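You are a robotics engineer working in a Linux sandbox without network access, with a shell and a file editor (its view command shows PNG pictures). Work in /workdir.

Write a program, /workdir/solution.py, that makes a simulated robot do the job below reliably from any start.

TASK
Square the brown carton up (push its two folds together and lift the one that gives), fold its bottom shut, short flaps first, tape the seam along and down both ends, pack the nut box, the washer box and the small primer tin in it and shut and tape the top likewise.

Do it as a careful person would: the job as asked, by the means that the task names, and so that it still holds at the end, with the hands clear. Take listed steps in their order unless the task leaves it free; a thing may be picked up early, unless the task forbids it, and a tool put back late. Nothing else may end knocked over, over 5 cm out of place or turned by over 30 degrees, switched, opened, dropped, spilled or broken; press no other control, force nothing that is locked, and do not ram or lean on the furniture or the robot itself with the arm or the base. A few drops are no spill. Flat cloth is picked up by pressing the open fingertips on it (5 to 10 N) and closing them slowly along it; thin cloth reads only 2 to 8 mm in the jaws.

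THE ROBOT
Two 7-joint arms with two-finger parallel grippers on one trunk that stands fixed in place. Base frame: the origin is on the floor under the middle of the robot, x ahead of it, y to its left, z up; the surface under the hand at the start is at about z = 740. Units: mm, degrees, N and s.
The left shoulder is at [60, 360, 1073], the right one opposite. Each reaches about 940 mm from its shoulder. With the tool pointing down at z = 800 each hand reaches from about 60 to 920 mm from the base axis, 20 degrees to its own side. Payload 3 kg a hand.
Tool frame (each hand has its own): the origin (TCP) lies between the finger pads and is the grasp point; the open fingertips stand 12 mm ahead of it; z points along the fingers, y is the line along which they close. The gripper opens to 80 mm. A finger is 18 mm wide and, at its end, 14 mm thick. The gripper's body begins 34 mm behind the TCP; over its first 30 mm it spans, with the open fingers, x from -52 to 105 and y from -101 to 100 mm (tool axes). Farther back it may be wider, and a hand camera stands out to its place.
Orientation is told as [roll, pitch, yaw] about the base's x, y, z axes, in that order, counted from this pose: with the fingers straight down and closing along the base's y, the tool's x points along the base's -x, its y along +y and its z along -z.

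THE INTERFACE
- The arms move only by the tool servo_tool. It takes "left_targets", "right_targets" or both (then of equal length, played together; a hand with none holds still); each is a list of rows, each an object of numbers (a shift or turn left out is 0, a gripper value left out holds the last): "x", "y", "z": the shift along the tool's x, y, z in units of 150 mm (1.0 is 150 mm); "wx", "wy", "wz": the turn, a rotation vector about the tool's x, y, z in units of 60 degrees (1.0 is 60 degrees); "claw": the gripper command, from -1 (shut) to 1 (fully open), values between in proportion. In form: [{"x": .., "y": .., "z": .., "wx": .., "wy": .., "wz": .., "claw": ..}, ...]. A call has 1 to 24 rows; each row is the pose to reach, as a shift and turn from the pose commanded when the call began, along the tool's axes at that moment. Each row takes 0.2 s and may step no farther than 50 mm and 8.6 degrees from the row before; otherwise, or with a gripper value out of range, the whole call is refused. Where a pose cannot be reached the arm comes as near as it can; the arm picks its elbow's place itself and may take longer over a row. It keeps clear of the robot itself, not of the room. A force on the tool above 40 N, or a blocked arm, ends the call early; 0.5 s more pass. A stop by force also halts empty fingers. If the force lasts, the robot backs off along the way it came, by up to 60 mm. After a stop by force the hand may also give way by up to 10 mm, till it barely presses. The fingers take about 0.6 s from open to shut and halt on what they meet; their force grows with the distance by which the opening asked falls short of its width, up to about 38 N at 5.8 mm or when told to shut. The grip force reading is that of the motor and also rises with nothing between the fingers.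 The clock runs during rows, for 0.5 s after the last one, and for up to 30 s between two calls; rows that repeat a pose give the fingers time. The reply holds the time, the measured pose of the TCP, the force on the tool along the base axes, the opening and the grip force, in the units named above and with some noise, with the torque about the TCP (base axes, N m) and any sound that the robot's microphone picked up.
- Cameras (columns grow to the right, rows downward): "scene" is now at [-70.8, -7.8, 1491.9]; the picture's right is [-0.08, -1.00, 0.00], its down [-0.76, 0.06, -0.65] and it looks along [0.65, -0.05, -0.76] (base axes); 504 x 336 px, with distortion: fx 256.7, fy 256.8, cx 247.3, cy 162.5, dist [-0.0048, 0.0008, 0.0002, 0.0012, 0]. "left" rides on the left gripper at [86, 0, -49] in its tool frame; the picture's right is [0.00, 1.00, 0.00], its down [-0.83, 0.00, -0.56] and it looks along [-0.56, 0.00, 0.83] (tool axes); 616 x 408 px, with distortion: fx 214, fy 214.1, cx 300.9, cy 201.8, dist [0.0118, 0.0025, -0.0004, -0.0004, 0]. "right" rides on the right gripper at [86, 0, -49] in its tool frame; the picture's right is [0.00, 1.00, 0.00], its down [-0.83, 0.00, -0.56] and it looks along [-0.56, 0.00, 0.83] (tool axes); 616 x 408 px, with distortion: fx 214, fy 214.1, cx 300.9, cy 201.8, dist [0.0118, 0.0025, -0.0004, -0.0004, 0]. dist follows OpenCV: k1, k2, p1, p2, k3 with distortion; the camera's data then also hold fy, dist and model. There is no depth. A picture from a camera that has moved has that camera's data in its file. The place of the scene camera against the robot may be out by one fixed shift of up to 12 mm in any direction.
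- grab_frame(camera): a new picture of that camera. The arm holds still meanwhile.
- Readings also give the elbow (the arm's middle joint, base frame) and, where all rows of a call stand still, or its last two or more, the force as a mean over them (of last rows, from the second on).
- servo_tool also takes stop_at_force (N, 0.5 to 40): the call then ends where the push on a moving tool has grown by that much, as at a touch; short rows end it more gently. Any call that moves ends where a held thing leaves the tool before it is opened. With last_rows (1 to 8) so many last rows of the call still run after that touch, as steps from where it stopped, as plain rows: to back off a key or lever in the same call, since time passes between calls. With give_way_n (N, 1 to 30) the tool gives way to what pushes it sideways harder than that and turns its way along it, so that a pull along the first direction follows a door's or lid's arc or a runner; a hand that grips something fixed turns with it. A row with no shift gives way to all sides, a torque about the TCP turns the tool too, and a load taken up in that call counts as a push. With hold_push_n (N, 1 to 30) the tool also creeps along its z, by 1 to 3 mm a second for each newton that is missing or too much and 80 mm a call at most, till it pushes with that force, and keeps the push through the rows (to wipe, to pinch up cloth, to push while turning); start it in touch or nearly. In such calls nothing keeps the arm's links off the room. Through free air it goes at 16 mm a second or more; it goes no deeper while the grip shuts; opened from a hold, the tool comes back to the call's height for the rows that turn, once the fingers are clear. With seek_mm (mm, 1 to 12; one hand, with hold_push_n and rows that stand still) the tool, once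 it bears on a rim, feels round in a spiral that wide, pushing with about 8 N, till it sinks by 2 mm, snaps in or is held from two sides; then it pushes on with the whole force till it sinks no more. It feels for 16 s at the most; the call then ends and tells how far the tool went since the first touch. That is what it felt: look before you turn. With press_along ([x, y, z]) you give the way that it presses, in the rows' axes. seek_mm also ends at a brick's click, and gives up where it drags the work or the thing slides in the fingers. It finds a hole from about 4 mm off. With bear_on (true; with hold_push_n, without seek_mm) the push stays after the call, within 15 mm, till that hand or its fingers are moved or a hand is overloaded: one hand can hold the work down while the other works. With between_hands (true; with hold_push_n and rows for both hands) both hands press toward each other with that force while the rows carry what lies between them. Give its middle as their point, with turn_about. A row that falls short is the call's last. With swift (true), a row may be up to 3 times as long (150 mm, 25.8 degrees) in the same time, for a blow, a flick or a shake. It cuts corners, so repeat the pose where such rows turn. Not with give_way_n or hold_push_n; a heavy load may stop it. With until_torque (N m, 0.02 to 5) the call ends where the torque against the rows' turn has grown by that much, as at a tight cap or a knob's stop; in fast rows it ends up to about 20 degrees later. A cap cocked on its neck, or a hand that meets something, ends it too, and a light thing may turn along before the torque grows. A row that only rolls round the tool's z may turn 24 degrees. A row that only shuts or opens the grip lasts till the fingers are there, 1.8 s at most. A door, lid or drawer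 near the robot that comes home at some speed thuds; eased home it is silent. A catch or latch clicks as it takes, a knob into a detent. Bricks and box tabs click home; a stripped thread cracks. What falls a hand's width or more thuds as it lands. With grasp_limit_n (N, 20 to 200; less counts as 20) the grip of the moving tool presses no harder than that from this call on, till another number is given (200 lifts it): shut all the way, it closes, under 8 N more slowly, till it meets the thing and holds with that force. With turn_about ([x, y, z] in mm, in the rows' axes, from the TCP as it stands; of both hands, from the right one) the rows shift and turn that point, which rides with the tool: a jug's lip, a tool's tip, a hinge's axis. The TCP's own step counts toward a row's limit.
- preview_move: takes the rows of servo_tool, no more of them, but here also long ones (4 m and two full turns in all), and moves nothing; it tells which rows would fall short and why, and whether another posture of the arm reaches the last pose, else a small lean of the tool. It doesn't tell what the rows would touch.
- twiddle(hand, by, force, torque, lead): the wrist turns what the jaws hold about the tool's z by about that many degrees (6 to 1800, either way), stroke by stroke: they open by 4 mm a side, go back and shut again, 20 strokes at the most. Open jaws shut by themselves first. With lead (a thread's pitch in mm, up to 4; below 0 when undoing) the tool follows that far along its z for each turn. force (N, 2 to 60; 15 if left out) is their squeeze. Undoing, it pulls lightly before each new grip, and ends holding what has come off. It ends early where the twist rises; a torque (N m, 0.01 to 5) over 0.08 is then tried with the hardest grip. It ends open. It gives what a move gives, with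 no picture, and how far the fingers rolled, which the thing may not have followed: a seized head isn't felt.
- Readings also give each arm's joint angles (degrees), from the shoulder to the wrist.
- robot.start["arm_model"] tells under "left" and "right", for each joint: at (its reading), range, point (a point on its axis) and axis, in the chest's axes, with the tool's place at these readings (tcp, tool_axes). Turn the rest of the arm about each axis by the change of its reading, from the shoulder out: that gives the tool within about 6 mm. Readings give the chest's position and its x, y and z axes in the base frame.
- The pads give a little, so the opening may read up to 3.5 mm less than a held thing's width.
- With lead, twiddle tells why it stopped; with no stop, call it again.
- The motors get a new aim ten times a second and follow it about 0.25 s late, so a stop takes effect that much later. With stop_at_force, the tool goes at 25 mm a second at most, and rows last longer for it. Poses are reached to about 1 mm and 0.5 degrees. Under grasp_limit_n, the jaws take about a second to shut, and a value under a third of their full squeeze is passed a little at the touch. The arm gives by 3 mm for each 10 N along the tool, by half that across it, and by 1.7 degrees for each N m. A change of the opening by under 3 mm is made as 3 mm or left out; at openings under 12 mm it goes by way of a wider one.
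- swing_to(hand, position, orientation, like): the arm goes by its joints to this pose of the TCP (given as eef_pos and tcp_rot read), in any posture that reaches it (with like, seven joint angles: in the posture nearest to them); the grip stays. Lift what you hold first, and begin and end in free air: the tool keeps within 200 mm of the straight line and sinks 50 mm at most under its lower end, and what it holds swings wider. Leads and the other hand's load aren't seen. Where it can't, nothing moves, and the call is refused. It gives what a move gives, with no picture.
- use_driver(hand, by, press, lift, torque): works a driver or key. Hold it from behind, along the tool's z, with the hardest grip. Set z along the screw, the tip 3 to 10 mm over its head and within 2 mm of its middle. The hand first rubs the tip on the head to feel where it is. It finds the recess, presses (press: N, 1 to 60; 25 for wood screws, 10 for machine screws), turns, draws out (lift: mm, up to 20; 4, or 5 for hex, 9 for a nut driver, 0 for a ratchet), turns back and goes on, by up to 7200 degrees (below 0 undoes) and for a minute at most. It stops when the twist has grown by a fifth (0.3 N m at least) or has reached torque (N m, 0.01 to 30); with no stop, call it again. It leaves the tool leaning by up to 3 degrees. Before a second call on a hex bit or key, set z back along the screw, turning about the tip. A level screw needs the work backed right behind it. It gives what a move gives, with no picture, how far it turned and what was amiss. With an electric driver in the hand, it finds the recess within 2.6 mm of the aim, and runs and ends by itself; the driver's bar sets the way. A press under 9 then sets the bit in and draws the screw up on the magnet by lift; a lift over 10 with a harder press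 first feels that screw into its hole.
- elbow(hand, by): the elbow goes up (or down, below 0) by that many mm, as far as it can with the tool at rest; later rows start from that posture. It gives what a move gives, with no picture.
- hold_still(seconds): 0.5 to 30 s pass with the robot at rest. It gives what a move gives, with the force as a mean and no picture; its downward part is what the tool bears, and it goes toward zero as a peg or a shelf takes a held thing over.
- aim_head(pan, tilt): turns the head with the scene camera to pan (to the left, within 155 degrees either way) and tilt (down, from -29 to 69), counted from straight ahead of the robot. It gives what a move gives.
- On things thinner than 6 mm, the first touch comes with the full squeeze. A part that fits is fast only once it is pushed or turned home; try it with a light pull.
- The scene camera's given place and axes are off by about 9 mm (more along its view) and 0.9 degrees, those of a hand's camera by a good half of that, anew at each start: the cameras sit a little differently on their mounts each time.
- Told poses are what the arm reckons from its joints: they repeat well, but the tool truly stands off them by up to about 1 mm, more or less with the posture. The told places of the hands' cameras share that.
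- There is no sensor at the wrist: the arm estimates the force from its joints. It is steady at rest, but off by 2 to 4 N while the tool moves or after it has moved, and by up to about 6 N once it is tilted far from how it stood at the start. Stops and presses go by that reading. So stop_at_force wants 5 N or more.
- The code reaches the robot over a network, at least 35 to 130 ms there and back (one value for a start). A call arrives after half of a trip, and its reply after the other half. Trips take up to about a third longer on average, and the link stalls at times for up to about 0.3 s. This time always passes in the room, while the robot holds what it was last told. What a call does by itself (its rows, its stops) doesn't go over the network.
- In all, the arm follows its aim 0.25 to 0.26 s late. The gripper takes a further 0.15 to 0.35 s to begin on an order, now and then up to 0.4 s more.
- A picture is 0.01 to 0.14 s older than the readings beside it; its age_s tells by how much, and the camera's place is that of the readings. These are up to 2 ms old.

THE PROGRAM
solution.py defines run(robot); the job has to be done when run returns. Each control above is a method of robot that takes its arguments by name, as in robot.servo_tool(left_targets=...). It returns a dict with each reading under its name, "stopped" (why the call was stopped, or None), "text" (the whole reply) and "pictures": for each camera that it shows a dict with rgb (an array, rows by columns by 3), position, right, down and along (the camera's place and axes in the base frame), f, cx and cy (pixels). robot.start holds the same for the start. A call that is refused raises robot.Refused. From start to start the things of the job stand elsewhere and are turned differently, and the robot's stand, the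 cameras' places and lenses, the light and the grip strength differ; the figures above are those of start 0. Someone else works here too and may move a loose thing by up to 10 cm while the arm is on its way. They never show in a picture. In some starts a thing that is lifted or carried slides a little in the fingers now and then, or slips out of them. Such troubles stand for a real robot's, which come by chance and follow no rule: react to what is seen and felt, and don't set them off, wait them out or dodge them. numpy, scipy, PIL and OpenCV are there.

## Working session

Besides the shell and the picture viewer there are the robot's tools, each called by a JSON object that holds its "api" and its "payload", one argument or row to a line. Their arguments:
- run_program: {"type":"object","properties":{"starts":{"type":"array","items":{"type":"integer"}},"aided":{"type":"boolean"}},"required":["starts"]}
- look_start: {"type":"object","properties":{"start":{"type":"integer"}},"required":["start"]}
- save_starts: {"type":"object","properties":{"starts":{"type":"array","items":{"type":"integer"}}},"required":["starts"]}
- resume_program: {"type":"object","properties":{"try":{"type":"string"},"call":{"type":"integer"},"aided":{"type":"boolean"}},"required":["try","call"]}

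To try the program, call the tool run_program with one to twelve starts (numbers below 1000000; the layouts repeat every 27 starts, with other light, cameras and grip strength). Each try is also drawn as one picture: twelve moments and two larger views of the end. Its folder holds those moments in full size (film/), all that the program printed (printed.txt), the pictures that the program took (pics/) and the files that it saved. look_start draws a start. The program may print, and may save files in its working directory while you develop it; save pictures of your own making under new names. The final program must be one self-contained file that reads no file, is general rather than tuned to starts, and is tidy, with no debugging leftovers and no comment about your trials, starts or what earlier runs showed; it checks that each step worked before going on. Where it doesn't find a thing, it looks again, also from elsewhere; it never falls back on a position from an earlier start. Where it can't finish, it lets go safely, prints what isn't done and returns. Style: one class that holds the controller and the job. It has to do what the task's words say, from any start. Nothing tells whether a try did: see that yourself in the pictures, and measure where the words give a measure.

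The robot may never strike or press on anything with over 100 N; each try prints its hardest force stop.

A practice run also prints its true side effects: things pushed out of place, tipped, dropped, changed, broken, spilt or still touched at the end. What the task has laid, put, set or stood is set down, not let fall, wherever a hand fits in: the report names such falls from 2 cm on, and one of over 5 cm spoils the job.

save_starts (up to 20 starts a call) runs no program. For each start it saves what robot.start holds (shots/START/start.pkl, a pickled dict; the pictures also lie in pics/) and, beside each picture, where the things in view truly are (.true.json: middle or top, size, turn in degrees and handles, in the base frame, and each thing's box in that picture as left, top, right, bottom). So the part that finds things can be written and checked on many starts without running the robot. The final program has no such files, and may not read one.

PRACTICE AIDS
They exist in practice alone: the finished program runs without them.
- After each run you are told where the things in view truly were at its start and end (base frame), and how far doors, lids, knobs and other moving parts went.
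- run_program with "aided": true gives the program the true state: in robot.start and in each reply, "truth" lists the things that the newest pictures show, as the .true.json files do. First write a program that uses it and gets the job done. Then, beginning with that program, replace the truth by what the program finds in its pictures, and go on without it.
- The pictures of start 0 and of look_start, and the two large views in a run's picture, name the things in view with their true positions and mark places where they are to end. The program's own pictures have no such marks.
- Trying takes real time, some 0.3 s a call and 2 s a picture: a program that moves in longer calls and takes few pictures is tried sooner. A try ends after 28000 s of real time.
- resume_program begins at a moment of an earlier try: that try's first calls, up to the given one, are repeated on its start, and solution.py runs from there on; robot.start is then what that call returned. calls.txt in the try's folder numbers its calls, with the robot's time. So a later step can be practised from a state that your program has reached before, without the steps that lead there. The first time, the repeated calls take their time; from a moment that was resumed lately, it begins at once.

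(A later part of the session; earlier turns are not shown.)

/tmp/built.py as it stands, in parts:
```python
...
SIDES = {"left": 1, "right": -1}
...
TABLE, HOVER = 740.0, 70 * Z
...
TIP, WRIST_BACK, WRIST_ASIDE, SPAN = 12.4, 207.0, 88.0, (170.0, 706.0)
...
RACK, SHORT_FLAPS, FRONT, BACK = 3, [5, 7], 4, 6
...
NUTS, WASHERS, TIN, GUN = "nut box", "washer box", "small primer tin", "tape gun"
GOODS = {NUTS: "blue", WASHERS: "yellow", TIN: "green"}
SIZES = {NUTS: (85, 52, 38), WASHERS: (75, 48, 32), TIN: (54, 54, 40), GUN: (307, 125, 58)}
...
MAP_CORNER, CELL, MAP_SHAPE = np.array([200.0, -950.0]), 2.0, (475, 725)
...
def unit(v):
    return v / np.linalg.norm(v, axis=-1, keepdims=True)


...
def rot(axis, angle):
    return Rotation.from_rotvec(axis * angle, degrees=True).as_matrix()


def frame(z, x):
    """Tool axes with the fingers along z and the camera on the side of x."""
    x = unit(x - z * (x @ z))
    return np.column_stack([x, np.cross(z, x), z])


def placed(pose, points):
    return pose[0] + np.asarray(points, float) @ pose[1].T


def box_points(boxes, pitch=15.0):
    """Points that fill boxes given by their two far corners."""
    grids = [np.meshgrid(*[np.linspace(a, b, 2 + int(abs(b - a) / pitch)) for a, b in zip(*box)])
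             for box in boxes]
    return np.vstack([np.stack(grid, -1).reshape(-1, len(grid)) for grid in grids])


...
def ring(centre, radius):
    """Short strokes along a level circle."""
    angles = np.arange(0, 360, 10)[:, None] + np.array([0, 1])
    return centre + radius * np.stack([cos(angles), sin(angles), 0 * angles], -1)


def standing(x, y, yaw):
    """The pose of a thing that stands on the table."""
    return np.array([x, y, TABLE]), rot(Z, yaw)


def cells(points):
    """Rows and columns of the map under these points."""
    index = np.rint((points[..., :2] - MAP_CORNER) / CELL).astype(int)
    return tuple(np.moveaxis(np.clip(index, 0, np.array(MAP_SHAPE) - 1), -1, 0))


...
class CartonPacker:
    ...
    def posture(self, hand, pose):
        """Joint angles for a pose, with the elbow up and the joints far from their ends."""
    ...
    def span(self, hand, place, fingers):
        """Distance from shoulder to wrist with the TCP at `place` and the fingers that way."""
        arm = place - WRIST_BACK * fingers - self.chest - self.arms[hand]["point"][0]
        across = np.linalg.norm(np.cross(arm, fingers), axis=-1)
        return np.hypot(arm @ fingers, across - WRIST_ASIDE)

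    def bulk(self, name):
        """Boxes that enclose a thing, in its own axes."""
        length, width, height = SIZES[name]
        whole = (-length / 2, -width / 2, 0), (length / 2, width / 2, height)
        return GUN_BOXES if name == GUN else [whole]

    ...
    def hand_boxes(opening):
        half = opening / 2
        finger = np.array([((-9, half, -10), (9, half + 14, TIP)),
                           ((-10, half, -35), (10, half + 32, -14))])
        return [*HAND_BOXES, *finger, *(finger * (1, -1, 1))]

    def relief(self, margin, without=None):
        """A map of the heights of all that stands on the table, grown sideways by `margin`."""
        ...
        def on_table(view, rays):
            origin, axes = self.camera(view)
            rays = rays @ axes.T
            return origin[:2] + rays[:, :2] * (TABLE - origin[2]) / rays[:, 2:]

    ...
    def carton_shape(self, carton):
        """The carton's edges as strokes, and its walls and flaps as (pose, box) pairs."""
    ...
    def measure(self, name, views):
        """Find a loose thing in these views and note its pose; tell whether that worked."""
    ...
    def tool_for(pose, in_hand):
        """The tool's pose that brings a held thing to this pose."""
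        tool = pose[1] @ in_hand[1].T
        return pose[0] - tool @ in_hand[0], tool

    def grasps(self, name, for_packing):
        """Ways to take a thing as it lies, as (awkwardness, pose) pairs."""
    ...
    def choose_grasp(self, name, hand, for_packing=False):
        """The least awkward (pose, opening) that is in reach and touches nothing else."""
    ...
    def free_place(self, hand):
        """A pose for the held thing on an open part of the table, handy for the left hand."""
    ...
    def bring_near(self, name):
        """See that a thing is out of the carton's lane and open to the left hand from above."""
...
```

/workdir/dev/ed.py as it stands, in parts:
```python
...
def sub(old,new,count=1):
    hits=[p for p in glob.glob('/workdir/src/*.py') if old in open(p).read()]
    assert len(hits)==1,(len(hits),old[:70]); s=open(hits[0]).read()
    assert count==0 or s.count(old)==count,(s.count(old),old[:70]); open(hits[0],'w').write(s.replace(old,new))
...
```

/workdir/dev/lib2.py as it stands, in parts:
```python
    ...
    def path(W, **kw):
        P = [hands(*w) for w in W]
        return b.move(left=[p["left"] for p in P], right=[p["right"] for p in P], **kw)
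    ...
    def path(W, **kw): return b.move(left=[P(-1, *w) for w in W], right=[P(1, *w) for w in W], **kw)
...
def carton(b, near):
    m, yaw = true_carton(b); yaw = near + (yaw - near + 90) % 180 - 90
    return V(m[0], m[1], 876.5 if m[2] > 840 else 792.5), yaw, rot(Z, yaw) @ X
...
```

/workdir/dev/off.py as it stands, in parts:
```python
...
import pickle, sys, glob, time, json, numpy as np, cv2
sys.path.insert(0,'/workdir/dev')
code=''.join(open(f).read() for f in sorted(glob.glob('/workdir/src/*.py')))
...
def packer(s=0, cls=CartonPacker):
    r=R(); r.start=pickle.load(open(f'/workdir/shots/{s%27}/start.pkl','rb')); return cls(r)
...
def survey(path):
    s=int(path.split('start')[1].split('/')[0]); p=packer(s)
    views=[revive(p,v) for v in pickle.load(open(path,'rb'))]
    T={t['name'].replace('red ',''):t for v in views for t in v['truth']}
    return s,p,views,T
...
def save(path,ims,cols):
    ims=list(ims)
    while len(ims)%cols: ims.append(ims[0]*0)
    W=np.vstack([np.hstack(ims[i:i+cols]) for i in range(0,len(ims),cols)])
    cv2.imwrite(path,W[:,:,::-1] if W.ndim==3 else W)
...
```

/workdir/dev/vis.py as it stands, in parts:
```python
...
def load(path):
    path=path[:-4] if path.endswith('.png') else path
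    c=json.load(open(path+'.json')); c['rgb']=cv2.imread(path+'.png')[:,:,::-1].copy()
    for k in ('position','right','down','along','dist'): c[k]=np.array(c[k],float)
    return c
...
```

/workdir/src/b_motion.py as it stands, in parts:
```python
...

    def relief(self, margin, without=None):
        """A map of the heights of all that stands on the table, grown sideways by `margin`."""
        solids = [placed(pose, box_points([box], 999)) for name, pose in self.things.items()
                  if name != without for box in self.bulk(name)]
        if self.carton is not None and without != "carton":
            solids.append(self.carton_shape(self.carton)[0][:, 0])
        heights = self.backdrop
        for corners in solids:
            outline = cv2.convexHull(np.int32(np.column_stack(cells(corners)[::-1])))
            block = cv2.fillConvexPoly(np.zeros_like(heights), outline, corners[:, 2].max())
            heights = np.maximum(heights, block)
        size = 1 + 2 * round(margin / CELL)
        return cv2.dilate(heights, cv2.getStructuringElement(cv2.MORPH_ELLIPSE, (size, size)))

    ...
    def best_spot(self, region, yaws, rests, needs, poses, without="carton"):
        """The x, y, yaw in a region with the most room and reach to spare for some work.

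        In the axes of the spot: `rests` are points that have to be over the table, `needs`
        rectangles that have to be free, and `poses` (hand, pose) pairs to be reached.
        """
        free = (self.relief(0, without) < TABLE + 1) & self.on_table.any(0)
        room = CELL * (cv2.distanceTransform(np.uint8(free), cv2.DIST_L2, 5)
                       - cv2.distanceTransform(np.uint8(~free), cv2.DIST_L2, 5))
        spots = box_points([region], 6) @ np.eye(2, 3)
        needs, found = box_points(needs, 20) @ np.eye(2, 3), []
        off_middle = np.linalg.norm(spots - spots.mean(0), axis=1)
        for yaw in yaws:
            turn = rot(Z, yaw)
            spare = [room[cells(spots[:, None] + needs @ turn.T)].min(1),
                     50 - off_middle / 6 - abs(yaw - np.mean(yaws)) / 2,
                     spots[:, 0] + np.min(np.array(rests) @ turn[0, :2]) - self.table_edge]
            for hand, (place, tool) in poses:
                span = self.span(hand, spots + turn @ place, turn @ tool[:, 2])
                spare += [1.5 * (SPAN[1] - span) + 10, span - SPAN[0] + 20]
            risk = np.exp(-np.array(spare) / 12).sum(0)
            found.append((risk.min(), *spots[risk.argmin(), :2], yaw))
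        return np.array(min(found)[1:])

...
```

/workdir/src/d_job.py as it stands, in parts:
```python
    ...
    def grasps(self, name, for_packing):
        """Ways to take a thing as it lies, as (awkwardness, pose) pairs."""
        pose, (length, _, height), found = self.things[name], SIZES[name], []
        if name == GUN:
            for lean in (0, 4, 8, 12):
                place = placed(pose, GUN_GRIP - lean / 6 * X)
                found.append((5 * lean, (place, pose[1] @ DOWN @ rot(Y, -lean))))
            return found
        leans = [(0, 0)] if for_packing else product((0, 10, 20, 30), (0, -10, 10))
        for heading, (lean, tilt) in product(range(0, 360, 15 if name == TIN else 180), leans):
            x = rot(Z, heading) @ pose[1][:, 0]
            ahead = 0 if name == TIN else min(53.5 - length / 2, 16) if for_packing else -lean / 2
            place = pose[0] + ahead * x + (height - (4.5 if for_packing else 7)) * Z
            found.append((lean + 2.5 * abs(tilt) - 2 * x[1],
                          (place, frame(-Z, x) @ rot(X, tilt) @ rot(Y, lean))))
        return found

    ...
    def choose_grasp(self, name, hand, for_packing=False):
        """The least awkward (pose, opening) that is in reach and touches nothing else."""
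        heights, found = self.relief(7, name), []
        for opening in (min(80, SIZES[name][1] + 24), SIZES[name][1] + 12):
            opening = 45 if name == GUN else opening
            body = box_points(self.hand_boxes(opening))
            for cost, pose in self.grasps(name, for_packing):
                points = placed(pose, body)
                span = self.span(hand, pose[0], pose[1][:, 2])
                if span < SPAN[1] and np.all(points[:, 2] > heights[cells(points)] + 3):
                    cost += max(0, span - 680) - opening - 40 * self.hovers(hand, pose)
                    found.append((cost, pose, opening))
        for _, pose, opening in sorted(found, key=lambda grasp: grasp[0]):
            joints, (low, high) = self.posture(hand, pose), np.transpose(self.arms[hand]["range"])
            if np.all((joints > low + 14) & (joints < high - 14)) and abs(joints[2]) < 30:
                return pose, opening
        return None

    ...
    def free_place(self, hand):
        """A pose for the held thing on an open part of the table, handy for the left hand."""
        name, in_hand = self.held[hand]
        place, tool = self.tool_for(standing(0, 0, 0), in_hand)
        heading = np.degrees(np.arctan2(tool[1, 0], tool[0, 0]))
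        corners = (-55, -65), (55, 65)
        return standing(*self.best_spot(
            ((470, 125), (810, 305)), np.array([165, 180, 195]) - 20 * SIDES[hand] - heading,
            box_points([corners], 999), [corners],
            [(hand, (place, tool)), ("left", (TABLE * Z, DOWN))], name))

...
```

View /tmp/s113.png

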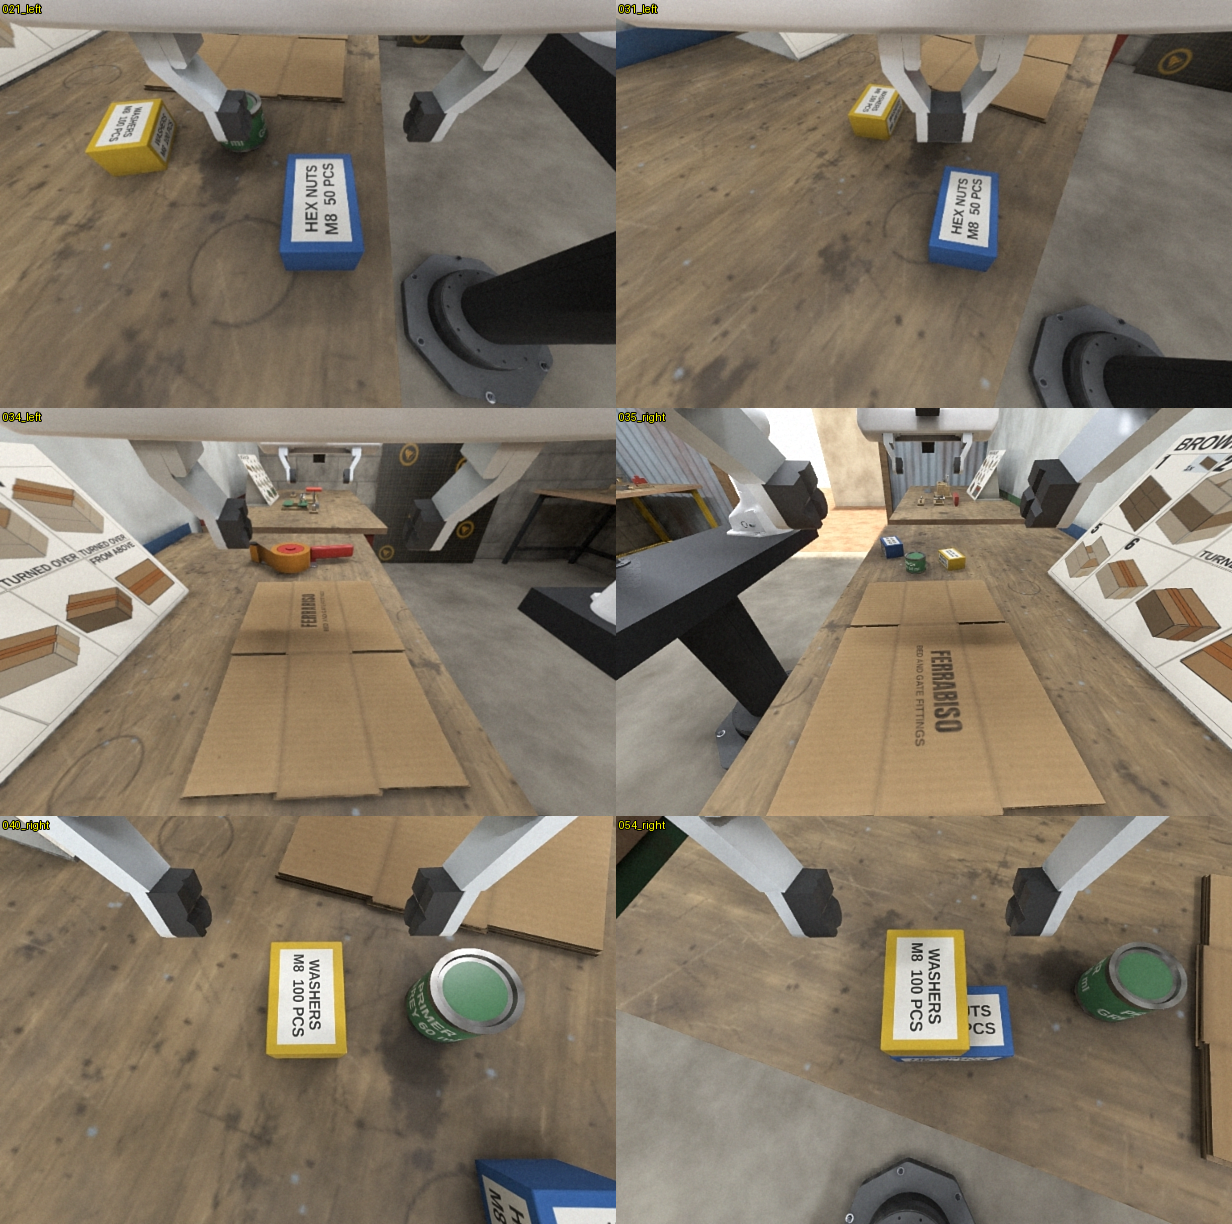

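```bash
cd /workdir && cat > dev/plain.py <<'EOF'
"""views from the pictures of an unaided run (no harness)"""
from off import *
def tool_from(j):
    right,down,along=(np.array(j[k]) for k in('right','down','along'))
    C=np.column_stack([right,down,along]); M=np.array([[0,1,0],[-0.8307,0,-0.5567],[-0.5567,0,0.8307]]).T
    T=C@M.T; T=frame(unit(T[:,2]),T[:,0]); return np.array(j['position'])-T@[86,0,-49],T
def view(p,run,tag,opening=80):
    j=json.load(open(f'{run}/pics/{tag}.json')); hand=tag.split('_')[1]
    j['rgb']=cv2.imread(f'{run}/pics/{tag}.png')[:,:,::-1].copy(); j['position']=np.array(j['position'])
    j['hand']=hand; j['image']=np.log(np.float32(j['rgb'])+12); j['tool']=tool_from(j)
    j['hands']=[(j['tool'],b) for b in p.hand_boxes(opening)]
    return j
def pair(a,b):
    h=a['hands']+b['hands']; a['hands']=b['hands']=h; return [a,b]
def surveyed(run):
    p=packer(int(run.split('start')[1]))
    tags=[f.split('/')[-1][:-4] for f in sorted(glob.glob(run+'/pics/*.png'))][3:11]
    vs=[view(p,run,t) for t in tags]; vs=sum((pair(*vs[i:i+2]) for i in range(0,8,2)),[])
    it=iter(vs); last={}
    def look(hand):
        v=next(it); last[hand]=v['tool']; return v
    p.look=look; p.travel=lambda *a,**k:None; p.pose=lambda hand:last[hand]
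    p.survey(); return p,vs
EOF
cat > /tmp/t.py <<'EOF'
import sys; sys.path.insert(0,'/workdir/dev')
from plain import *
run='/workdir/runs/082_start113'
p,vs=surveyed(run)
cols=np.flatnonzero(p.on_table.any(0)); print('edge',p.table_edge,'y range',MAP_CORNER[1]+CELL*cols[[0,-1]])
for n,q in p.things.items(): print(n,q[0],np.degrees(np.arctan2(q[1][1,0],q[1][0,0])))
print(p.measure(NUTS,[view(p,run,'031_left',0)]),p.things[NUTS][0])
v=view(p,run,'040_right'); print(p.measure(WASHERS,[v]),p.things[WASHERS][0])
p.aim['right']=v['tool']
(place,tool),o=p.choose_grasp(WASHERS,'right'); print(place,tool)
origin,axes=p.things.pop(WASHERS); p.held['right']=WASHERS,((origin-place)@tool,tool.T@axes)
print(p.free_place('right'))
for y in range(125,306,30): print(y,[int(p.span('right',np.array([x,y,765.]),tool[:,2])) for x in range(560,811,50)])
save('/tmp/m.png',[np.uint8(np.clip((p.relief(0)-TABLE)*4+60*p.on_table,0,255))],1)
EOF
python3 /tmp/t.py
```

```text
edge 490.0 y range [-950.  484.]
nut box [549.01  83.32 740.  ] 97.70882039648662
washer box [742.13  18.6  740.  ] 109.5765474646289
small primer tin [648.02 -14.09 740.  ] 0.0
tape gun [ 723.21 -624.33  740.  ] 10.04649989663331
True [567.93 111.98 740.  ]
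True [742.93  22.66 740.  ]
[746.31  13.25 765.  ] [[-0.32  0.94 -0.12]
 [ 0.88  0.34  0.32]
 [ 0.34  0.   -0.94]]
(array([571.4 , 130.81, 740.  ]), array([[-0.94,  0.34,  0.  ],
       [-0.34, -0.94,  0.  ],
       [ 0.  ,  0.  ,  1.  ]]))
125 [595, 634, 674, 715, 757, 800]
155 [614, 652, 691, 731, 772, 815]
185 [634, 671, 709, 748, 789, 830]
215 [654, 690, 727, 766, 805, 846]
245 [675, 710, 746, 784, 823, 863]
275 [697, 731, 766, 803, 841, 880]
305 [719, 752, 787, 823, 860, 899]
```

```bash
cd /workdir && cat >> /tmp/t.py <<'EOF'
name,in_hand=p.held['right']
for yaw in (185,200,215,140,110):
    pl,tl=p.tool_for(standing(0,0,0),in_hand); h=np.degrees(np.arctan2(tl[1,0],tl[0,0])); T=rot(Z,yaw-h)
    print('heading',yaw,[int(p.span('right',np.array([571,y,0])+T@pl,T@tl[:,2])) for y in (131,185,215,245)])
print(p.chest,p.arms['left']['point'][0],p.arms['right']['point'][0])
EOF
python3 /tmp/t.py | tail -6; cat dev/mock.py; cat dev/odd.py; cat dev/harness.py
```

```text
heading 185 [694, 729, 750, 771]
heading 200 [704, 741, 762, 783]
heading 215 [710, 748, 769, 791]
heading 140 [642, 676, 696, 716]
heading 110 [604, 638, 658, 679]
[  -0.1    0.2 1073. ] [60.0, 360.0, 0.0] [60.0, -360.0, 0.0]
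"""kinematic mock: runs the job's motions on the true layouts and reports reach and clearance"""
import sys; sys.path.insert(0,'/workdir/dev')
from off import *
from lay import layout
import vis, inspect as insp
def table_edge(s):
    c=vis.load(f'/workdir/shots/{s}/pics/000_scene'); im=np.log(np.float32(vis.rectify(c,(0,0,740),X,Y,(300,700),(-500,200),0.5))+12)
    g=np.median(im[...,0]-im[...,2],0); return 300+2*(np.argmax(g[6:]-g[:-6])+3)
class Sim:
    def __init__(s,p): s.p=p; s.start=p.robot.start; s.cmd=dict(p.aim); s.r=dict(s.start); s.time=0; s.notes={}; s.q={h:np.array(s.r[h+'_joint angles']) for h in SIDES}
    def note(s,kind,v):
        f=[x for x in insp.stack(0) if x.function not in ('note','servo_tool','move','follow','shift','approach','look_from','roll')]
        k=kind+'@'+f[0].function+(':'+f[1].function if f[0].function in('travel','lower') else '')
        s.notes[k]=max(s.notes.get(k,0),round(v))
    def track(s,h,pose):
        p=s.p; q=s.q[h]; low,high=np.transpose(p.arms[h]['range'])
        for k in range(5):
            place,tool,points,axes=p.forward(h,q)
            miss=np.r_[(pose[0]-place)/300,cv2.Rodrigues(pose[1]@tool.T)[0].ravel()]
            J=np.vstack([np.cross(axes,place-points).T/300,axes.T]); used=(2*q-low-high)/(high-low)
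            W=np.diag(1/(1+30*used**20)); Ji=W@J.T@np.linalg.inv(J@W@J.T+1e-4*np.eye(6)); e=-0.04*used**7*(k<2)
            d=Ji@(miss-J@e)+e; q=np.clip(q+np.degrees(d/max(1,4*abs(d).max())),low,high)
        s.q[h]=q; place,tool=p.forward(h,q)[:2]; return np.linalg.norm(place-pose[0])+100*abs(tool-pose[1]).max()
    def servo_tool(s,**kw):
        p=s.p; n=max(len(kw.get(h+'_targets',())) for h in SIDES); base=dict(s.cmd); assert 1<=n<=24
        H=p.relief(0,'carton'); plates=p.carton_shape(p.carton)[1] if p.carton is not None else []
        fn=[x.function for x in insp.stack(0)]
        if 'pick' in fn or 'put_down' in fn: H=p.backdrop
        for i in range(n):
            body={}
            for h in SIDES:
                if h+'_targets' in kw:
                    r=kw[h+'_targets'][i]; o,A=base[h]
                    new=o+A@[r['x'],r['y'],r['z']]*150, A@rot(np.array([r['wx'],r['wy'],r['wz']]),60)
                    assert np.linalg.norm(new[0]-s.cmd[h][0])<=50 and np.degrees(Rotation.from_matrix(s.cmd[h][1].T@new[1]).magnitude())<=8.6
                    s.cmd[h]=new; e=s.track(h,new)
                    if e>4: s.note('reach-'+h[0],e)
                    if e>30: s.q[h]=p.posture(h,new)
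                    if 'claw' in r:
                        assert -1<=r['claw']<=1; s.r[h+'_opening']=40*(r['claw']+1)
                        if r['claw']==-1: s.r[h+'_opening']=(22 if h=='right' and p.stance!='lying' else 50) if 'pick' in fn else 3
                body[h]=placed(s.cmd[h],box_points(p.hand_boxes(s.r[h+'_opening']),22))
                if h in p.held: body[h]=np.vstack([body[h],placed(s.cmd[h],placed(p.held[h][1],box_points(p.bulk(p.held[h][0]),22)))])
                if h+'_targets' in kw:
                    d=np.max(H[cells(body[h])]-body[h][:,2])
                    if d>2: s.note('hit-'+h[0],d)
                    if 'travel' in fn:
                        for (o,A),(lo,hi) in plates:
                            l=(body[h]-o)@A
                            k=np.all((l>np.array(lo)-4)&(l<np.array(hi)+4),1).sum()
                            if k: s.note('carton-'+h[0],k)
            from scipy.spatial import cKDTree
            d=cKDTree(body['left']).query(body['right'],distance_upper_bound=30)[0].min()
            if d<20: s.note('hands',20-d)
        s.time+=0.2*n+0.6
        for h in SIDES:
            s.r[h+'_eef_pos']=s.cmd[h][0]; s.r[h+'_tcp_rot']=Rotation.from_matrix(s.cmd[h][1]@DOWN).as_euler('xyz',degrees=True); s.r[h+'_joint angles']=s.q[h]
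        return dict(s.r,text='heard: rip snap',stopped=None)
class Mock(CartonPacker):
    def survey(s):
        for stops in SURVEY: s.travel({hand:(np.array([560,y,TABLE+280]),frame(-Z,rot(Z,heading)@X)) for hand,(y,heading) in zip(SIDES,stops)},80)
        T={k.replace('red ',''):v for k,v in layout(s.n).items()}; T.update(EXTRA.get(str(s.n),{}))
        s.carton=np.r_[T['brown carton']['centre'][:2],T['brown carton']['yaw'],2,0,0,0,0.]
        for n in SIZES: s.things[n]=tpose(T[n])
        s.table_edge=table_edge(s.n); s.on_table=((MAP_GRID[:,0]>s.table_edge)&(MAP_GRID[:,1]<380)).reshape(MAP_SHAPE)
        o,A=standing(*T['foot']); b,a,_=((MAP_GRID-o)@A).T
        s.backdrop=np.float32(TABLE+np.clip(2*b+8,0,270)*(abs(a)<215)).reshape(MAP_SHAPE); s.trail=[]
    def look(s,h): return None
    def measure(s,*a): return True
    def measure_carton(s,v):
        c=s.carton[:3].round().astype(int).tolist()
        if not s.trail or s.trail[-1]!=c: s.trail.append(c)
        return True
    def put_down(s,hand,pose):
        if s.held[hand][0]!=GUN: s.trail.append((hand[0],s.held[hand][0][:3],pose[0][:2].round().astype(int).tolist()))
        super().put_down(hand,pose)
    def confirm_carton(s,*a): pass
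    def confirm_clamped(s): pass
    def check_hold(s,h): pass
    def unwind(s,h): s.robot.q[h]=s.posture(h,s.aim[h]); s.readings[h+'_joint angles']=s.robot.q[h]
    def press_roller(s,st,way): return 10 if way[1] else 3
    def hold_down(s,pose,u): s.move({'left':[pose]})
    def seam_taped(s): return s.carton[FRONT]>80
    def confirm_packed(s,n): del s.things[n]; return True
EXTRA=json.load(open('/workdir/dev/extra.json'))
if __name__=='__main__':
    import warnings; warnings.simplefilter('ignore')
    for n in map(int,sys.argv[1:]):
        p=packer(n,Mock); p.n=n; p.robot=Sim(p); err=''
        try:
            for what,step,*a in p.steps(): step(*a)
        except RuntimeError as e: err=f'FAILED {what}: {e}'
        print(n,f'edge{p.table_edge} t{p.robot.time:.0f}',str(p.trail).replace(' ',''),err,*[f'{k}={v}' for k,v in p.robot.notes.items()],flush=True)
"""only what is unusual in a run's log"""
import sys,re,glob,numpy as np
for R in sorted(glob.glob(f'/workdir/runs/{sys.argv[1]}*')):
    print('==',R.split('/')[-1]); grips=set(); extras=[]
    for l in open(R+'/log.txt'):
        l=re.sub(r' q\[[^]]*\]','',l); l=re.sub(r'\[ +','[',re.sub(r' +',' ',l)).strip(); show=False
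        arr=[np.array([float(x) for x in a.split()]) for a in re.findall(r'\[([-0-9. nae+]+)\]',l)]
        e=[float(x) for x in re.findall(r' e(-?0\.\d+)',l)]
        if '!!' in l: show=not re.search(r'!! heard: snap(, rip)*$',l)
        elif '## carton' in l: show='False' in l or min(e)<0.17 or np.nanmax(np.abs(np.r_[arr[2][:4],0]))>3 or np.abs(arr[1]).max()>12
        elif '## measure' in l: m=float(re.search(r' m(\S+) e',l)[1]); show='False' in l or e[0]<0.2 or m<0.55 or (len(arr)>1 and np.abs(arr[1]).max()>3)
        elif '## confirm' in l: show=e[0]<0.15 or np.abs(arr[0]).max()>3
        elif '## hold' in l: show=e[0]<0.22 or np.abs(arr[0][('gun' in l):]).max()>3.5
        elif '## tape' in l: show=not arr or len(arr[0])<24 or arr[0].min()<9
        elif '## share' in l: show=float(l.split()[-1])<0.022
        elif '## extra' in l: extras.append(round(float(l.split()[-1]),1))
        elif '##' in l: show='STEP' not in l and 'swing' not in l
        if 'grip<pick R' in l and ' o22' in l or 'grip<pick R' in l and ' o21' in l: grips.add(l.split()[-1])
        if show: print(l.replace('## ','').replace(' nan','').replace('. ',' ')[:int(sys.argv[2]) if len(sys.argv)>2 else 230])
    print('grip',*grips,'touch',*extras)


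# ---------------------------------------------------------------- development harness
import pickle, sys, time, traceback, copy, os
np.set_printoptions(precision=1, suppress=True, linewidth=250)
PATCH = ''
STATE = ("arms", "chest", "aim", "mounts", "table_colour", "backdrop", "table_edge", "on_table", "things", "held", "unseen", "stance", "carton", "gun_home")
def caller(skip=("move", "follow", "shift", "approach", "look_from", "roll", "servo_tool", "look", "<listcomp>", "<genexpr>", "fit", "best_of")):
    f, names = sys._getframe(1), []
    while f and len(names) < 2:
        if f.f_code.co_name not in skip and f.f_code.co_name not in names + ["attempt", "work", "run"] and f.f_globals is globals(): names.append(f.f_code.co_name)
        f = f.f_back
    return "<".join(names)
class Spy:
    def __init__(s, robot): s.robot, s.start, s.Refused, s.n, s.log = robot, dict(robot.start), robot.Refused, 0, open("log.txt", "w", buffering=1)
    def __getattr__(s, name):
        def call(**kw): s.n += 1; return getattr(s.robot, name)(**kw)
        return call
    def swing_to(s, **kw):
        s.n += 1; print(s.n, "## swing", kw["hand"], caller(), file=s.log); return s.robot.swing_to(**kw)
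    def servo_tool(s, **kw):
        s.n += 1; r = s.robot.servo_tool(**kw)
        extra = [l[:150] for l in r["text"].split("\n") if l.strip() and not l.startswith(("time_s", "left_", "right_", "chest", "head", "stops so")) and "joints allow" not in l]
        print(f"{s.n} {r['time_s']:.0f}s {caller()}", *[f"{h[0].upper()}{np.round(r[h + '_eef_pos']).astype(int)} F{np.array(r[h + '_contact_force'])} o{r[h + '_opening']:.0f} g{r[h + '_grip_force']:.0f} q{np.round(r[h + '_joint angles']).astype(int)}" for h in SIDES if h + "_targets" in kw], "!!" if [e for e in extra if not e.strip().startswith("heard: rip")] else "", *extra, file=s.log)
        return r
class Trial(CartonPacker):
    def __init__(s, robot):
        spy, state = Spy(robot), None
        if "arm_model" not in spy.start or spy.start["time_s"] > 1:
            state = pickle.loads(__import__("zlib").decompress(__import__("base64").b64decode(RESUME)))
            if "left_eef_pos" not in spy.start: spy.start.update(state["readings"])
            spy.start["arm_model"] = state["arms"]; spy.n = state["n"]
        super().__init__(spy); s.truth, s.seen, s.first, s.fits = {}, {}, 0, []
        if state: s.__dict__.update({k: v for k, v in state.items() if k not in ("readings", "n")}); s.views = [s.look(h) for h in SIDES]; exec(PATCH)
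    def say(s, *a): print(f"{s.robot.n} ##", *a, file=s.robot.log)
    def look(s, hand):
        real = s.robot.grab_frame(camera=hand); s.robot.grab_frame = lambda camera: real
        view = super().look(hand); del s.robot.grab_frame
        if s.seen.get("at") != s.readings["time_s"]: s.seen = {"at": s.readings["time_s"]}
        for t in real.get("truth") or []:
            name = t["name"].replace("red ", ""); old = s.truth.get(name); s.truth[name] = s.seen[name] = t
            if name in s.things and np.linalg.norm(s.things[name][0][:2] - t["centre"][:2]) > 6 and old and old["centre"] != t["centre"]: s.say("MOVED", name, old["centre"], t["centre"], t["yaw"], t["tilt"])
        tag = f"v{s.robot.n:03d}{hand[0]}"; cv2.imwrite(tag + ".png", view["rgb"][:, :, ::-1])
        pickle.dump({k: v for k, v in view.items() if k not in ("rgb", "image")} | dict(truth=real.get("truth"), by=caller(), state={k: getattr(s, k) for k in STATE if k not in ("backdrop", "on_table", "arms")}), open(tag + ".pkl", "wb"))
        return view
    def fit(s, *a): r = super().fit(*a); s.fits.append(r); return r
    def find(s, *a): r = super().find(*a); s.match = r[0]; return r
    def measure(s, name, views):
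        ok = super().measure(name, views); t = s.seen.get(name) or (s.truth.get(name) if len(views) > 4 else None); e, p = s.fits[-1]
        s.say("measure", name, ok, f"m{s.match:.2f} e{e.mean():.2f}", p, *(["err", (p - [*t["centre"][:2], t["yaw"] * (name != TIN)] + 90) % 180 - 90, "tilt", t["tilt"]] if t else [])); return ok
    def measure_carton(s, views):
        s.fits = []; before = s.carton.copy(); t0 = time.time(); ok = super().measure_carton(views); e = [f[0] for f in s.fits if f[1] is s.carton]
        s.say("carton", ok, f"e{s.fits[0][0].mean():.2f}", f"e{e[0].mean():.2f} n{len(e[0])}" if e else "", s.carton, "drift", (s.carton - before)[:3], "err", s.carton - true_carton(s.truth if len(views) > 4 else s.seen, s.stance, s.carton), f"{time.time() - t0:.0f}s"); return ok
    def confirm_carton(s, *a):
        try: super().confirm_carton(*a)
        finally: e, p = s.fits[-1]; s.say(f"confirm e{e.mean():.2f} n{len(e)}", (p - s.carton)[:3], "err", (p - true_carton(s.seen, s.stance, s.carton))[:4])
    def check_hold(s, hand):
        s.fits = []
        try: super().check_hold(hand)
        finally: e, p = max(s.fits, key=lambda f: f[0].mean()); s.say(f"hold {s.held[hand][0]} e{e.mean():.2f} n{len(e)}", p)
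    def confirm_packed(s, name): r = super().confirm_packed(name); s.say("share", name, float(r)); return r
    def tape_contrasts(s): c = super().tape_contrasts(); s.say('tape', len(c), np.round(100 * np.array(c)).astype(int)); return c
    def press_roller(s, *a): r = super().press_roller(*a); s.say('extra', r); return r
    def steps(s): return super().steps()[s.first:]
    def attempt(s, purpose, *a):
        s.say("STEP", s.first, purpose, time.strftime("%T"))
        state = {k: v for k, v in s.__dict__.items() if k not in ("robot", "views", "fits", "readings", "seen")} | dict(n=s.robot.n, readings={k: v for k, v in s.readings.items() if k != "pictures"})
        open(f"state{s.robot.n:03d}.z", "wb").write(__import__("zlib").compress(pickle.dumps(state))); s.first += 1
        if s.first > LAST_STEP: raise KeyboardInterrupt
        return super().attempt(purpose, *a)
    def recover(s):
        s.say("RECOVER")
        if STRICT:
            for h in SIDES: s.look(h)
            raise KeyboardInterrupt
        super().recover()
def true_carton(T, stance, near):
    out = np.full(8, np.nan); W = {k.split()[2] if k != "brown carton" else "front": v for k, v in T.items() if k == "brown carton" or k.endswith(" wall")}
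    if "front" in W and "back" in W:
        f, b = np.array(W["front"]["centre"]), np.array(W["back"]["centre"]); yaw = near[2] + (W["front"]["yaw"] - near[2] + 90) % 180 - 90
        A = rot(Z, yaw); v = (b - f) @ A
        out[:4] = (*f[:2], yaw, 180 - W["back"]["now"]) if stance == "lying" else (*(f + b)[:2] / 2, yaw, np.degrees(np.arctan2(v[1], v[0])) % 180)
    if stance != "lying":
        for k, t in T.items():
            if k.endswith("bottom flap" if stance == "bottom up" else "top flap"):
                v = (np.array(t["pivot"]) - [*near[:2], 0]) @ rot(Z, near[2]); out[4 + int(round(np.arctan2(v[1], v[0]) / (np.pi / 2)) + 1) % 4] = t["now"]
    return out
def run(robot):
    try: Trial(robot).work()
    except KeyboardInterrupt: pass
    except Exception: print(traceback.format_exc()[-900:])
```

```bash
cd /workdir && nproc && cat > dev/monte.py <<'EOF'
"""bring_near on randomly displaced goods: overlaps, reach failures"""
import sys; sys.path.insert(0,'/workdir/dev')
from mock import *
import warnings; warnings.simplefilter('ignore')
def outline(p,name,pose):
    if name==TIN: return np.float32(ring(pose[0],27)[:,0,:2])
    return cv2.convexHull(np.float32(placed(pose,box_points(p.bulk(name),999))[:,:2]))[:,0]
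def gap(p,name,pose):
    pts=placed(pose,box_points(p.bulk(name),6))[:,:2] if name!=TIN else outline(p,name,pose)
    polys=[outline(p,o,q) for o,q in p.things.items() if o!=name]+[cv2.convexHull(np.float32(p.carton_shape(p.carton)[0][:,0,:2]))[:,0]]
    return min(-cv2.pointPolygonTest(P,(float(x),float(y)),True) for P in polys for x,y in np.unique(pts.round(),axis=0))
class Quick(Mock):
    def travel(s,goals,opening=None):
        for h,g in goals.items(): s.check(h,g); s.aim[h]=g
    def move(s,ways,*a,**k):
        for h,w in ways.items(): s.check(h,w[-1]); s.aim[h]=w[-1]
    def check(s,h,g):
        if s.held: s.worst=max(s.worst,s.span(h,g[0],g[1][:,2]))
    def pose(s,h): return s.aim[h] if hasattr(s,'aim') else super().pose(h)
    def grip(s,h,o,q=200): return 51
    def put_down(s,hand,pose):
        name,in_hand=s.held[hand]; s.gaps.append(gap(s,name,pose))
        s.edges.append(outline(s,name,pose)[:,0].min()-s.table_edge)
        tool=s.tool_for(pose,in_hand); q=s.posture(hand,tool); low,high=np.transpose(s.arms[hand]['range'])
        s.limits.append(min((q-low).min(),(high-q).min()))
        pts=placed(tool,box_points(s.hand_boxes(SIZES[name][1]+20))); s.hits.append(np.max(s.relief(0,name)[cells(pts)]-pts[:,2]))
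        super().put_down(hand,pose)
def trial(seed):
    rng=np.random.default_rng(seed); n=seed%27; p=packer(n,Quick); p.n=n; p.readings=dict(p.readings,stopped=None)
    p.worst=0; p.gaps=[99]; p.edges=[99]; p.limits=[99]; p.hits=[-99]; p.survey()
    for name in rng.choice(list(GOODS),rng.integers(1,3),replace=False):
        for _ in range(200):
            o,A=p.things[name]; q=o+rot(Z,rng.uniform(0,360))@X*rng.uniform(20,100),A@rot(Z,rng.uniform(-30,30))
            if gap(p,name,q)>12 and q[0][0]>p.table_edge+40 and q[0][1]<350 and p.backdrop[cells(q[0]+60*X)]==TABLE: p.things[name]=q; break
    start={k[:3]:v[0][:2].round().astype(int).tolist() for k,v in p.things.items() if k!=GUN}; err=''
    try:
        for name in GOODS: p.bring_near(name)
    except RuntimeError as e: err=str(e)
    bad=err or min(p.gaps)<8 or p.worst>SPAN[1]+4 or min(p.edges)<0 or min(p.limits)<8 or max(p.hits)>0
    return seed,bool(bad),f"{seed} L{n} gap{min(p.gaps):.0f} span{p.worst:.0f} edge{min(p.edges):.0f} lim{min(p.limits):.0f} hit{max(p.hits):.0f} {start} {p.trail} {err}".replace(', ',',').replace("'",''),len(p.trail)
if __name__=='__main__':
    from multiprocessing import Pool
    cv2.setNumThreads(0)
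    with Pool() as P: R=P.map(trial,range(int(sys.argv[1]),int(sys.argv[2])))
    for r in [r for r in R if r[1]][:25]: print(r[2][:220])
    print('bad',sum(r[1] for r in R),'of',len(R),'moves',np.mean([r[3] for r in R]))
EOF
time OMP_NUM_THREADS=1 timeout 560 python3 dev/monte.py 0 162
```

```text
2
26 L26 gap99 span522 edge99 lim60 hit-19 {nut: [526,71],was: [919,-34],sma: [648,-56]} [(l,nut,[643,212])] no hand can get at the washer box
29 L2 gap99 span522 edge99 lim60 hit-19 {nut: [541,0],was: [843,101],sma: [742,3]} [(l,nut,[643,212])] no hand can get at the washer box
53 L26 gap42 span711 edge17 lim26 hit-10 {nut: [548,175],was: [849,-66],sma: [729,-57]} [(r,was,[470,253]),(l,sma,[703,235])] 
61 L7 gap45 span686 edge42 lim35 hit3 {nut: [702,14],was: [838,-20],sma: [629,113]} [(l,nut,[679,253]),(r,was,[518,125])] 
68 L14 gap94 span584 edge99 lim61 hit-19 {nut: [592,-44],was: [795,-82],sma: [658,90]} [(l,nut,[655,247])] no hand can get at the washer box
73 L19 gap99 span0 edge99 lim99 hit-99 {nut: [936,226],was: [744,196],sma: [636,250]} [] no hand can get at the nut box
80 L26 gap99 span0 edge99 lim99 hit-99 {nut: [660,107],was: [861,4],sma: [648,-56]} [] no hand can get at the washer box
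96 L15 gap99 span0 edge99 lim99 hit-99 {nut: [725,195],was: [603,75],sma: [564,200]} [] no hand can get at the washer box
128 L20 gap96 span567 edge99 lim56 hit-21 {nut: [576,141],was: [875,158],sma: [639,188]} [(l,sma,[697,241])] no hand can get at the washer box
161 L26 gap99 span0 edge99 lim99 hit-99 {nut: [597,133],was: [888,8],sma: [648,-56]} [] no hand can get at the washer box
bad 10 of 162 moves 1.3333333333333333
real	0m40.679s
user	1m16.056s
sys	0m0.580s
```

```bash
cd /workdir && for f in runs/07[89]*/log.txt runs/081*/log.txt; do awk -v f=$(echo $f | cut -d/ -f2) '/## STEP/{s=$0} /left the tool/{slip=$1} /MOVED/{ if ($1-slip>8) print f, "|", substr(s,index(s,"STEP")+5,38), "|", $0}' $f; done | cut -c1-190
```

```text
078_start2 | 3 bring the small primer tin within re | 32 ## MOVED small primer tin [742.0, 3.0, 760.0] [704.0, 57.0, 760.0] -152.0 0
078_start2 | 3 bring the small primer tin within re | 34 ## MOVED small primer tin [704.0, 57.0, 760.0] [687.0, 82.0, 760.0] -150.0 0
078_start21 | 2 bring the washer box within reach 12 | 39 ## MOVED washer box [585.0, -65.0, 756.0] [527.0, -8.0, 756.0] 163.0 0
078_start22 | 2 bring the washer box within reach 12 | 32 ## MOVED nut box [691.0, 84.0, 759.0] [742.0, 111.0, 759.0] 159.0 0
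078_start22 | 2 bring the washer box within reach 12 | 34 ## MOVED nut box [742.0, 111.0, 759.0] [763.0, 121.0, 759.0] 158.0 0
079_start20 | 14 pack the washer box 13:11:40 | 202 ## MOVED washer box [661.0, 288.0, 756.0] [709.0, 227.0, 756.0] 160.0 0
079_start23 | 13 pack the nut box 13:11:22 | 196 ## MOVED nut box [644.0, 217.0, 759.0] [633.0, 275.0, 759.0] 159.0 0
081_start33 | 12 pack the nut box 13:49:00 | 190 ## MOVED nut box [475.0, 95.0, 759.0] [441.0, 15.0, 759.0] -83.0 0
081_start48 | 1 bring the nut box within reach 13:42 | 17 ## MOVED nut box [466.0, -22.0, 759.0] [514.0, 57.0, 759.0] 99.0 0
081_start58 | 2 bring the washer box within reach 13 | 24 ## MOVED washer box [746.0, -24.0, 756.0] [802.0, -84.0, 756.0] 50.0 0
```

```bash
cd /workdir && cat dev/ed.py && python3 - <<'EOF'
import sys; sys.path.insert(0,'dev')
from ed import *
sub("np.array([165, 180, 195]) - 20 * SIDES[hand] - heading,","np.arange(90, 271, 15) - 20 * SIDES[hand] - heading,")
EOF
python3 /tmp/t.py | sed -n 11,14p
cat > /tmp/u.py <<'EOF'
import sys; sys.path.insert(0,'/workdir/dev')
import monte
from monte import *
keep=[]
class Q(Quick):
    def survey(s): keep.append(s); super().survey()
monte.Quick=Q
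for seed in map(int,sys.argv[1:]):
    r=trial(seed); p=keep[-1]
    name=[n for n in GOODS if n in r[2]]
    if not name: continue
    name=name[0]; o,A=p.things[name]
    xs=np.flatnonzero(p.backdrop[:,cells(o)[1]]>TABLE)
    print(seed,name,o[:2],'yaw',round(np.degrees(np.arctan2(A[1,0],A[0,0]))),'leaflet at',200+2*xs[0] if len(xs) else None)
    H=p.relief(7,name)
    for hand in SIDES:
        out=[]
        for cost,pose in p.grasps(name,False):
            pts=placed(pose,box_points(p.hand_boxes(SIZES[name][1]+12))); c=np.min(pts[:,2]-H[cells(pts)]); sp=p.span(hand,pose[0],pose[1][:,2])
            out.append((round(sp),round(c)))
        print('  ',hand,sorted(out)[:8])
EOF
python3 /tmp/u.py 26 29 68 73 80 96 128 161
```

```text
"""tiny edit helper for the src files"""
import glob
def sub(old,new,count=1):
    hits=[p for p in glob.glob('/workdir/src/*.py') if old in open(p).read()]
    assert len(hits)==1,(len(hits),old[:70]); s=open(hits[0]).read()
    assert count==0 or s.count(old)==count,(s.count(old),old[:70]); open(hits[0],'w').write(s.replace(old,new))
def method(name,new):
    import re
    for p in glob.glob('/workdir/src/*.py'):
        s=open(p).read(); m=re.search(r'^(    @staticmethod\n)?    def %s\(.*?(?=^    def |^    @|^    # ---|^\n\ndef |^\ndef |\Z)'%name,s,re.S|re.M)
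        if m: open(p,'w').write(s[:m.start()]+(new.rstrip('\n')+'\n\n' if new else '')+s[m.end():]); return
    raise KeyError(name)
(array([648.95, 194.68, 740.  ]), array([[-0.34, -0.94,  0.  ],
       [ 0.94, -0.34,  0.  ],
       [ 0.  ,  0.  ,  1.  ]]))
125 [595, 634, 674, 715, 757, 800]
26 washer box [919.18 -34.25] yaw 20 leaflet at None
   left [(781, 2), (796, 3), (796, 10), (815, 2), (815, 10), (816, 4), (836, 3), (837, 11)]
   right [(744, 10), (745, 2), (745, 2), (769, 3), (769, 10), (770, 3), (800, 11), (801, 4)]
29 washer box [843.07 100.69] yaw 140 leaflet at None
   left [(653, 1), (659, 10), (668, 2), (673, -3), (682, 10), (693, 3), (700, -3), (710, 11)]
   right [(776, 1), (779, -3), (786, -3), (797, 2), (797, 2), (801, 10), (807, 10), (811, 4)]
68 washer box [794.8  -82.22] yaw 140 leaflet at 984
   left [(684, -3), (686, -29), (690, -31), (706, -44), (710, -66), (715, -94), (736, -85), (740, -106)]
   right [(643, -3), (650, -44), (662, -85), (664, -29), (674, -66), (678, -128), (678, -59), (688, -106)]
73 nut box [935.59 225.65] yaw -75 leaflet at None
   left [(746, 8), (752, 9), (761, 9), (769, 16), (775, 11), (775, 11), (778, 16), (789, 17)]
   right [(918, 8), (922, 9), (929, 9), (939, 11), (939, 11), (944, 16), (950, 16), (953, 9)]
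80 washer box [860.57   4.1 ] yaw 18 leaflet at None
   left [(711, 2), (725, 10), (727, 3), (743, 2), (744, 10), (748, 4), (765, 3), (767, 11)]
   right [(705, 2), (707, 10), (710, 2), (728, 3), (731, 10), (735, 3), (759, 4), (762, 11)]
96 washer box [602.52  75.31] yaw -170 leaflet at None
   left [(457, -6), (468, -3), (471, -8), (483, -10), (485, -2), (490, -3), (503, -10), (507, -1)]
   right [(531, -10), (540, -3), (548, -10), (551, -6), (559, -2), (572, -9), (574, -8), (585, -1)]
128 washer box [875.25 158.11] yaw -38 leaflet at None
   left [(668, 2), (675, 10), (685, 2), (687, 3), (697, 10), (710, 3), (714, 4), (725, 11)]
   right [(832, 2), (836, 3), (843, 4), (854, 5), (854, 5), (857, 10), (863, 10), (867, 4)]
161 washer box [887.72   7.82] yaw -14 leaflet at None
   left [(724, 2), (727, 10), (730, 2), (747, 3), (751, 10), (756, 3), (778, 4), (782, 11)]
   right [(738, 2), (751, 10), (755, 3), (767, 2), (771, 10), (777, 4), (790, 3), (795, 11)]
```

```bash
cd /workdir && python3 - <<'EOF'
import sys; sys.path.insert(0,'dev')
from ed import *
sub("leans = [(0, 0)] if for_packing else product((0, 10, 20, 30), (0, -10, 10))",
    "leans = [(0, 0)] if for_packing else product(range(-20, 31, 10), (0, -10, 10))")
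sub("found.append((lean + 2.5 * abs(tilt) - 2 * x[1],","found.append((max(lean, -2 * lean) + 2.5 * abs(tilt) - 2 * x[1],")
sub("def relief(self, margin, without=None):","def relief(self, margin, without=()):")
sub("if name != without for box","if name not in without for box")
sub('self.carton is not None and without != "carton":','self.carton is not None and "carton" not in without:')
sub("free = (self.relief(0, without) <","free = (self.relief(0, [without]) <")
sub("""        heights, found = self.relief(7, name), []
""","""        heights, found = self.relief(7, [name, "carton"] if self.carton[RACK] < 5 else [name]), []
""")
EOF
sed -i "s/p.relief(0,'carton')/p.relief(0,['carton'])/" dev/mock.py; sed -i "s/s.relief(0,name)/s.relief(0,[name,'carton'])/" dev/monte.py
time OMP_NUM_THREADS=1 timeout 570 python3 dev/monte.py 0 1080
```

```text
26 L26 gap99 span522 edge99 lim60 hit-19 {nut: [526,71],was: [919,-34],sma: [648,-56]} [(l,nut,[643,212])] no hand can get at the washer box
29 L2 gap61 span685 edge99 lim46 hit7 {nut: [541,0],was: [843,101],sma: [742,3]} [(l,nut,[643,212]),(l,was,[774,160]),(l,sma,[774,282])] 
61 L7 gap45 span686 edge42 lim35 hit3 {nut: [702,14],was: [838,-20],sma: [629,113]} [(l,nut,[679,253]),(r,was,[518,125])] 
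73 L19 gap99 span0 edge99 lim99 hit-99 {nut: [936,226],was: [744,196],sma: [636,250]} [] no hand can get at the nut box
80 L26 gap99 span0 edge99 lim99 hit-99 {nut: [660,107],was: [861,4],sma: [648,-56]} [] no hand can get at the washer box
161 L26 gap99 span0 edge99 lim99 hit-99 {nut: [597,133],was: [888,8],sma: [648,-56]} [] no hand can get at the washer box
166 L4 gap39 span703 edge34 lim29 hit1 {nut: [663,124],was: [802,-38],sma: [598,10]} [(r,was,[559,137]),(l,sma,[762,253])] 
178 L16 gap99 span0 edge99 lim99 hit-99 {nut: [872,9],was: [494,-45],sma: [580,205]} [] no hand can get at the nut box
206 L17 gap64 span630 edge70 lim49 hit-19 {nut: [660,-29],was: [704,170],sma: [894,73]} [(l,nut,[601,259])] no hand can get at the small primer tin
215 L26 gap99 span0 edge99 lim99 hit-99 {nut: [682,89],was: [899,-40],sma: [648,-56]} [] no hand can get at the washer box
218 L2 gap45 span679 edge99 lim46 hit7 {nut: [582,5],was: [813,26],sma: [735,-50]} [(l,nut,[643,212]),(l,was,[774,160]),(l,sma,[732,282])] 
222 L6 gap99 span0 edge99 lim99 hit-99 {nut: [475,95],was: [723,48],sma: [546,265]} [] no hand can get at the washer box
236 L20 gap99 span0 edge99 lim99 hit-99 {nut: [576,141],was: [875,214],sma: [664,101]} [] no hand can get at the washer box
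249 L6 gap99 span0 edge99 lim99 hit-99 {nut: [475,95],was: [766,113],sma: [564,254]} [] no hand can get at the washer box
261 L18 gap44 span678 edge99 lim55 hit1 {nut: [601,41],was: [821,17],sma: [552,155]} [(l,nut,[703,241]),(l,was,[583,276])] 
263 L20 gap29 span673 edge99 lim46 hit3 {nut: [605,185],was: [844,133],sma: [748,149]} [(l,sma,[738,259]),(l,was,[649,299])] 
268 L25 gap40 span686 edge40 lim50 hit3 {nut: [621,-22],was: [842,47],sma: [701,186]} [(l,nut,[613,288]),(l,was,[595,183])] 
287 L17 gap76 span630 edge94 lim54 hit-19 {nut: [660,-29],was: [712,118],sma: [898,56]} [(l,nut,[625,247])] no hand can get at the small primer tin
308 L11 gap41 span697 edge99 lim47 hit3 {nut: [571,-27],was: [776,-80],sma: [735,264]} [(l,nut,[577,195]),(l,was,[631,288])] 
330 L6 gap99 span0 edge99 lim99 hit-99 {nut: [484,128],was: [764,84],sma: [546,265]} [] no hand can get at the washer box
342 L18 gap26 span685 edge40 lim36 hit3 {nut: [601,41],was: [810,2],sma: [571,177]} [(l,nut,[726,247]),(r,was,[494,125])] 
384 L6 gap99 span0 edge99 lim99 hit-99 {nut: [475,95],was: [814,105],sma: [546,265]} [] no hand can get at the washer box
398 L20 gap99 span0 edge99 lim99 hit-99 {nut: [576,141],was: [912,109],sma: [675,153]} [] no hand can get at the washer box
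412 L7 gap44 span670 edge62 lim49 hit1 {nut: [702,14],was: [843,77],sma: [632,72]} [(l,nut,[661,235]),(l,was,[542,270]),(l,sma,[559,125])] 
423 L18 gap86 span544 edge99 lim60 hit-19 {nut: [601,41],was: [838,50],sma: [500,212]} [(l,nut,[661,206])] no hand can get at the washer box
bad 67 of 1080 moves 1.4037037037037037
real	4m46.491s
user	9m21.364s
sys	0m3.849s
```

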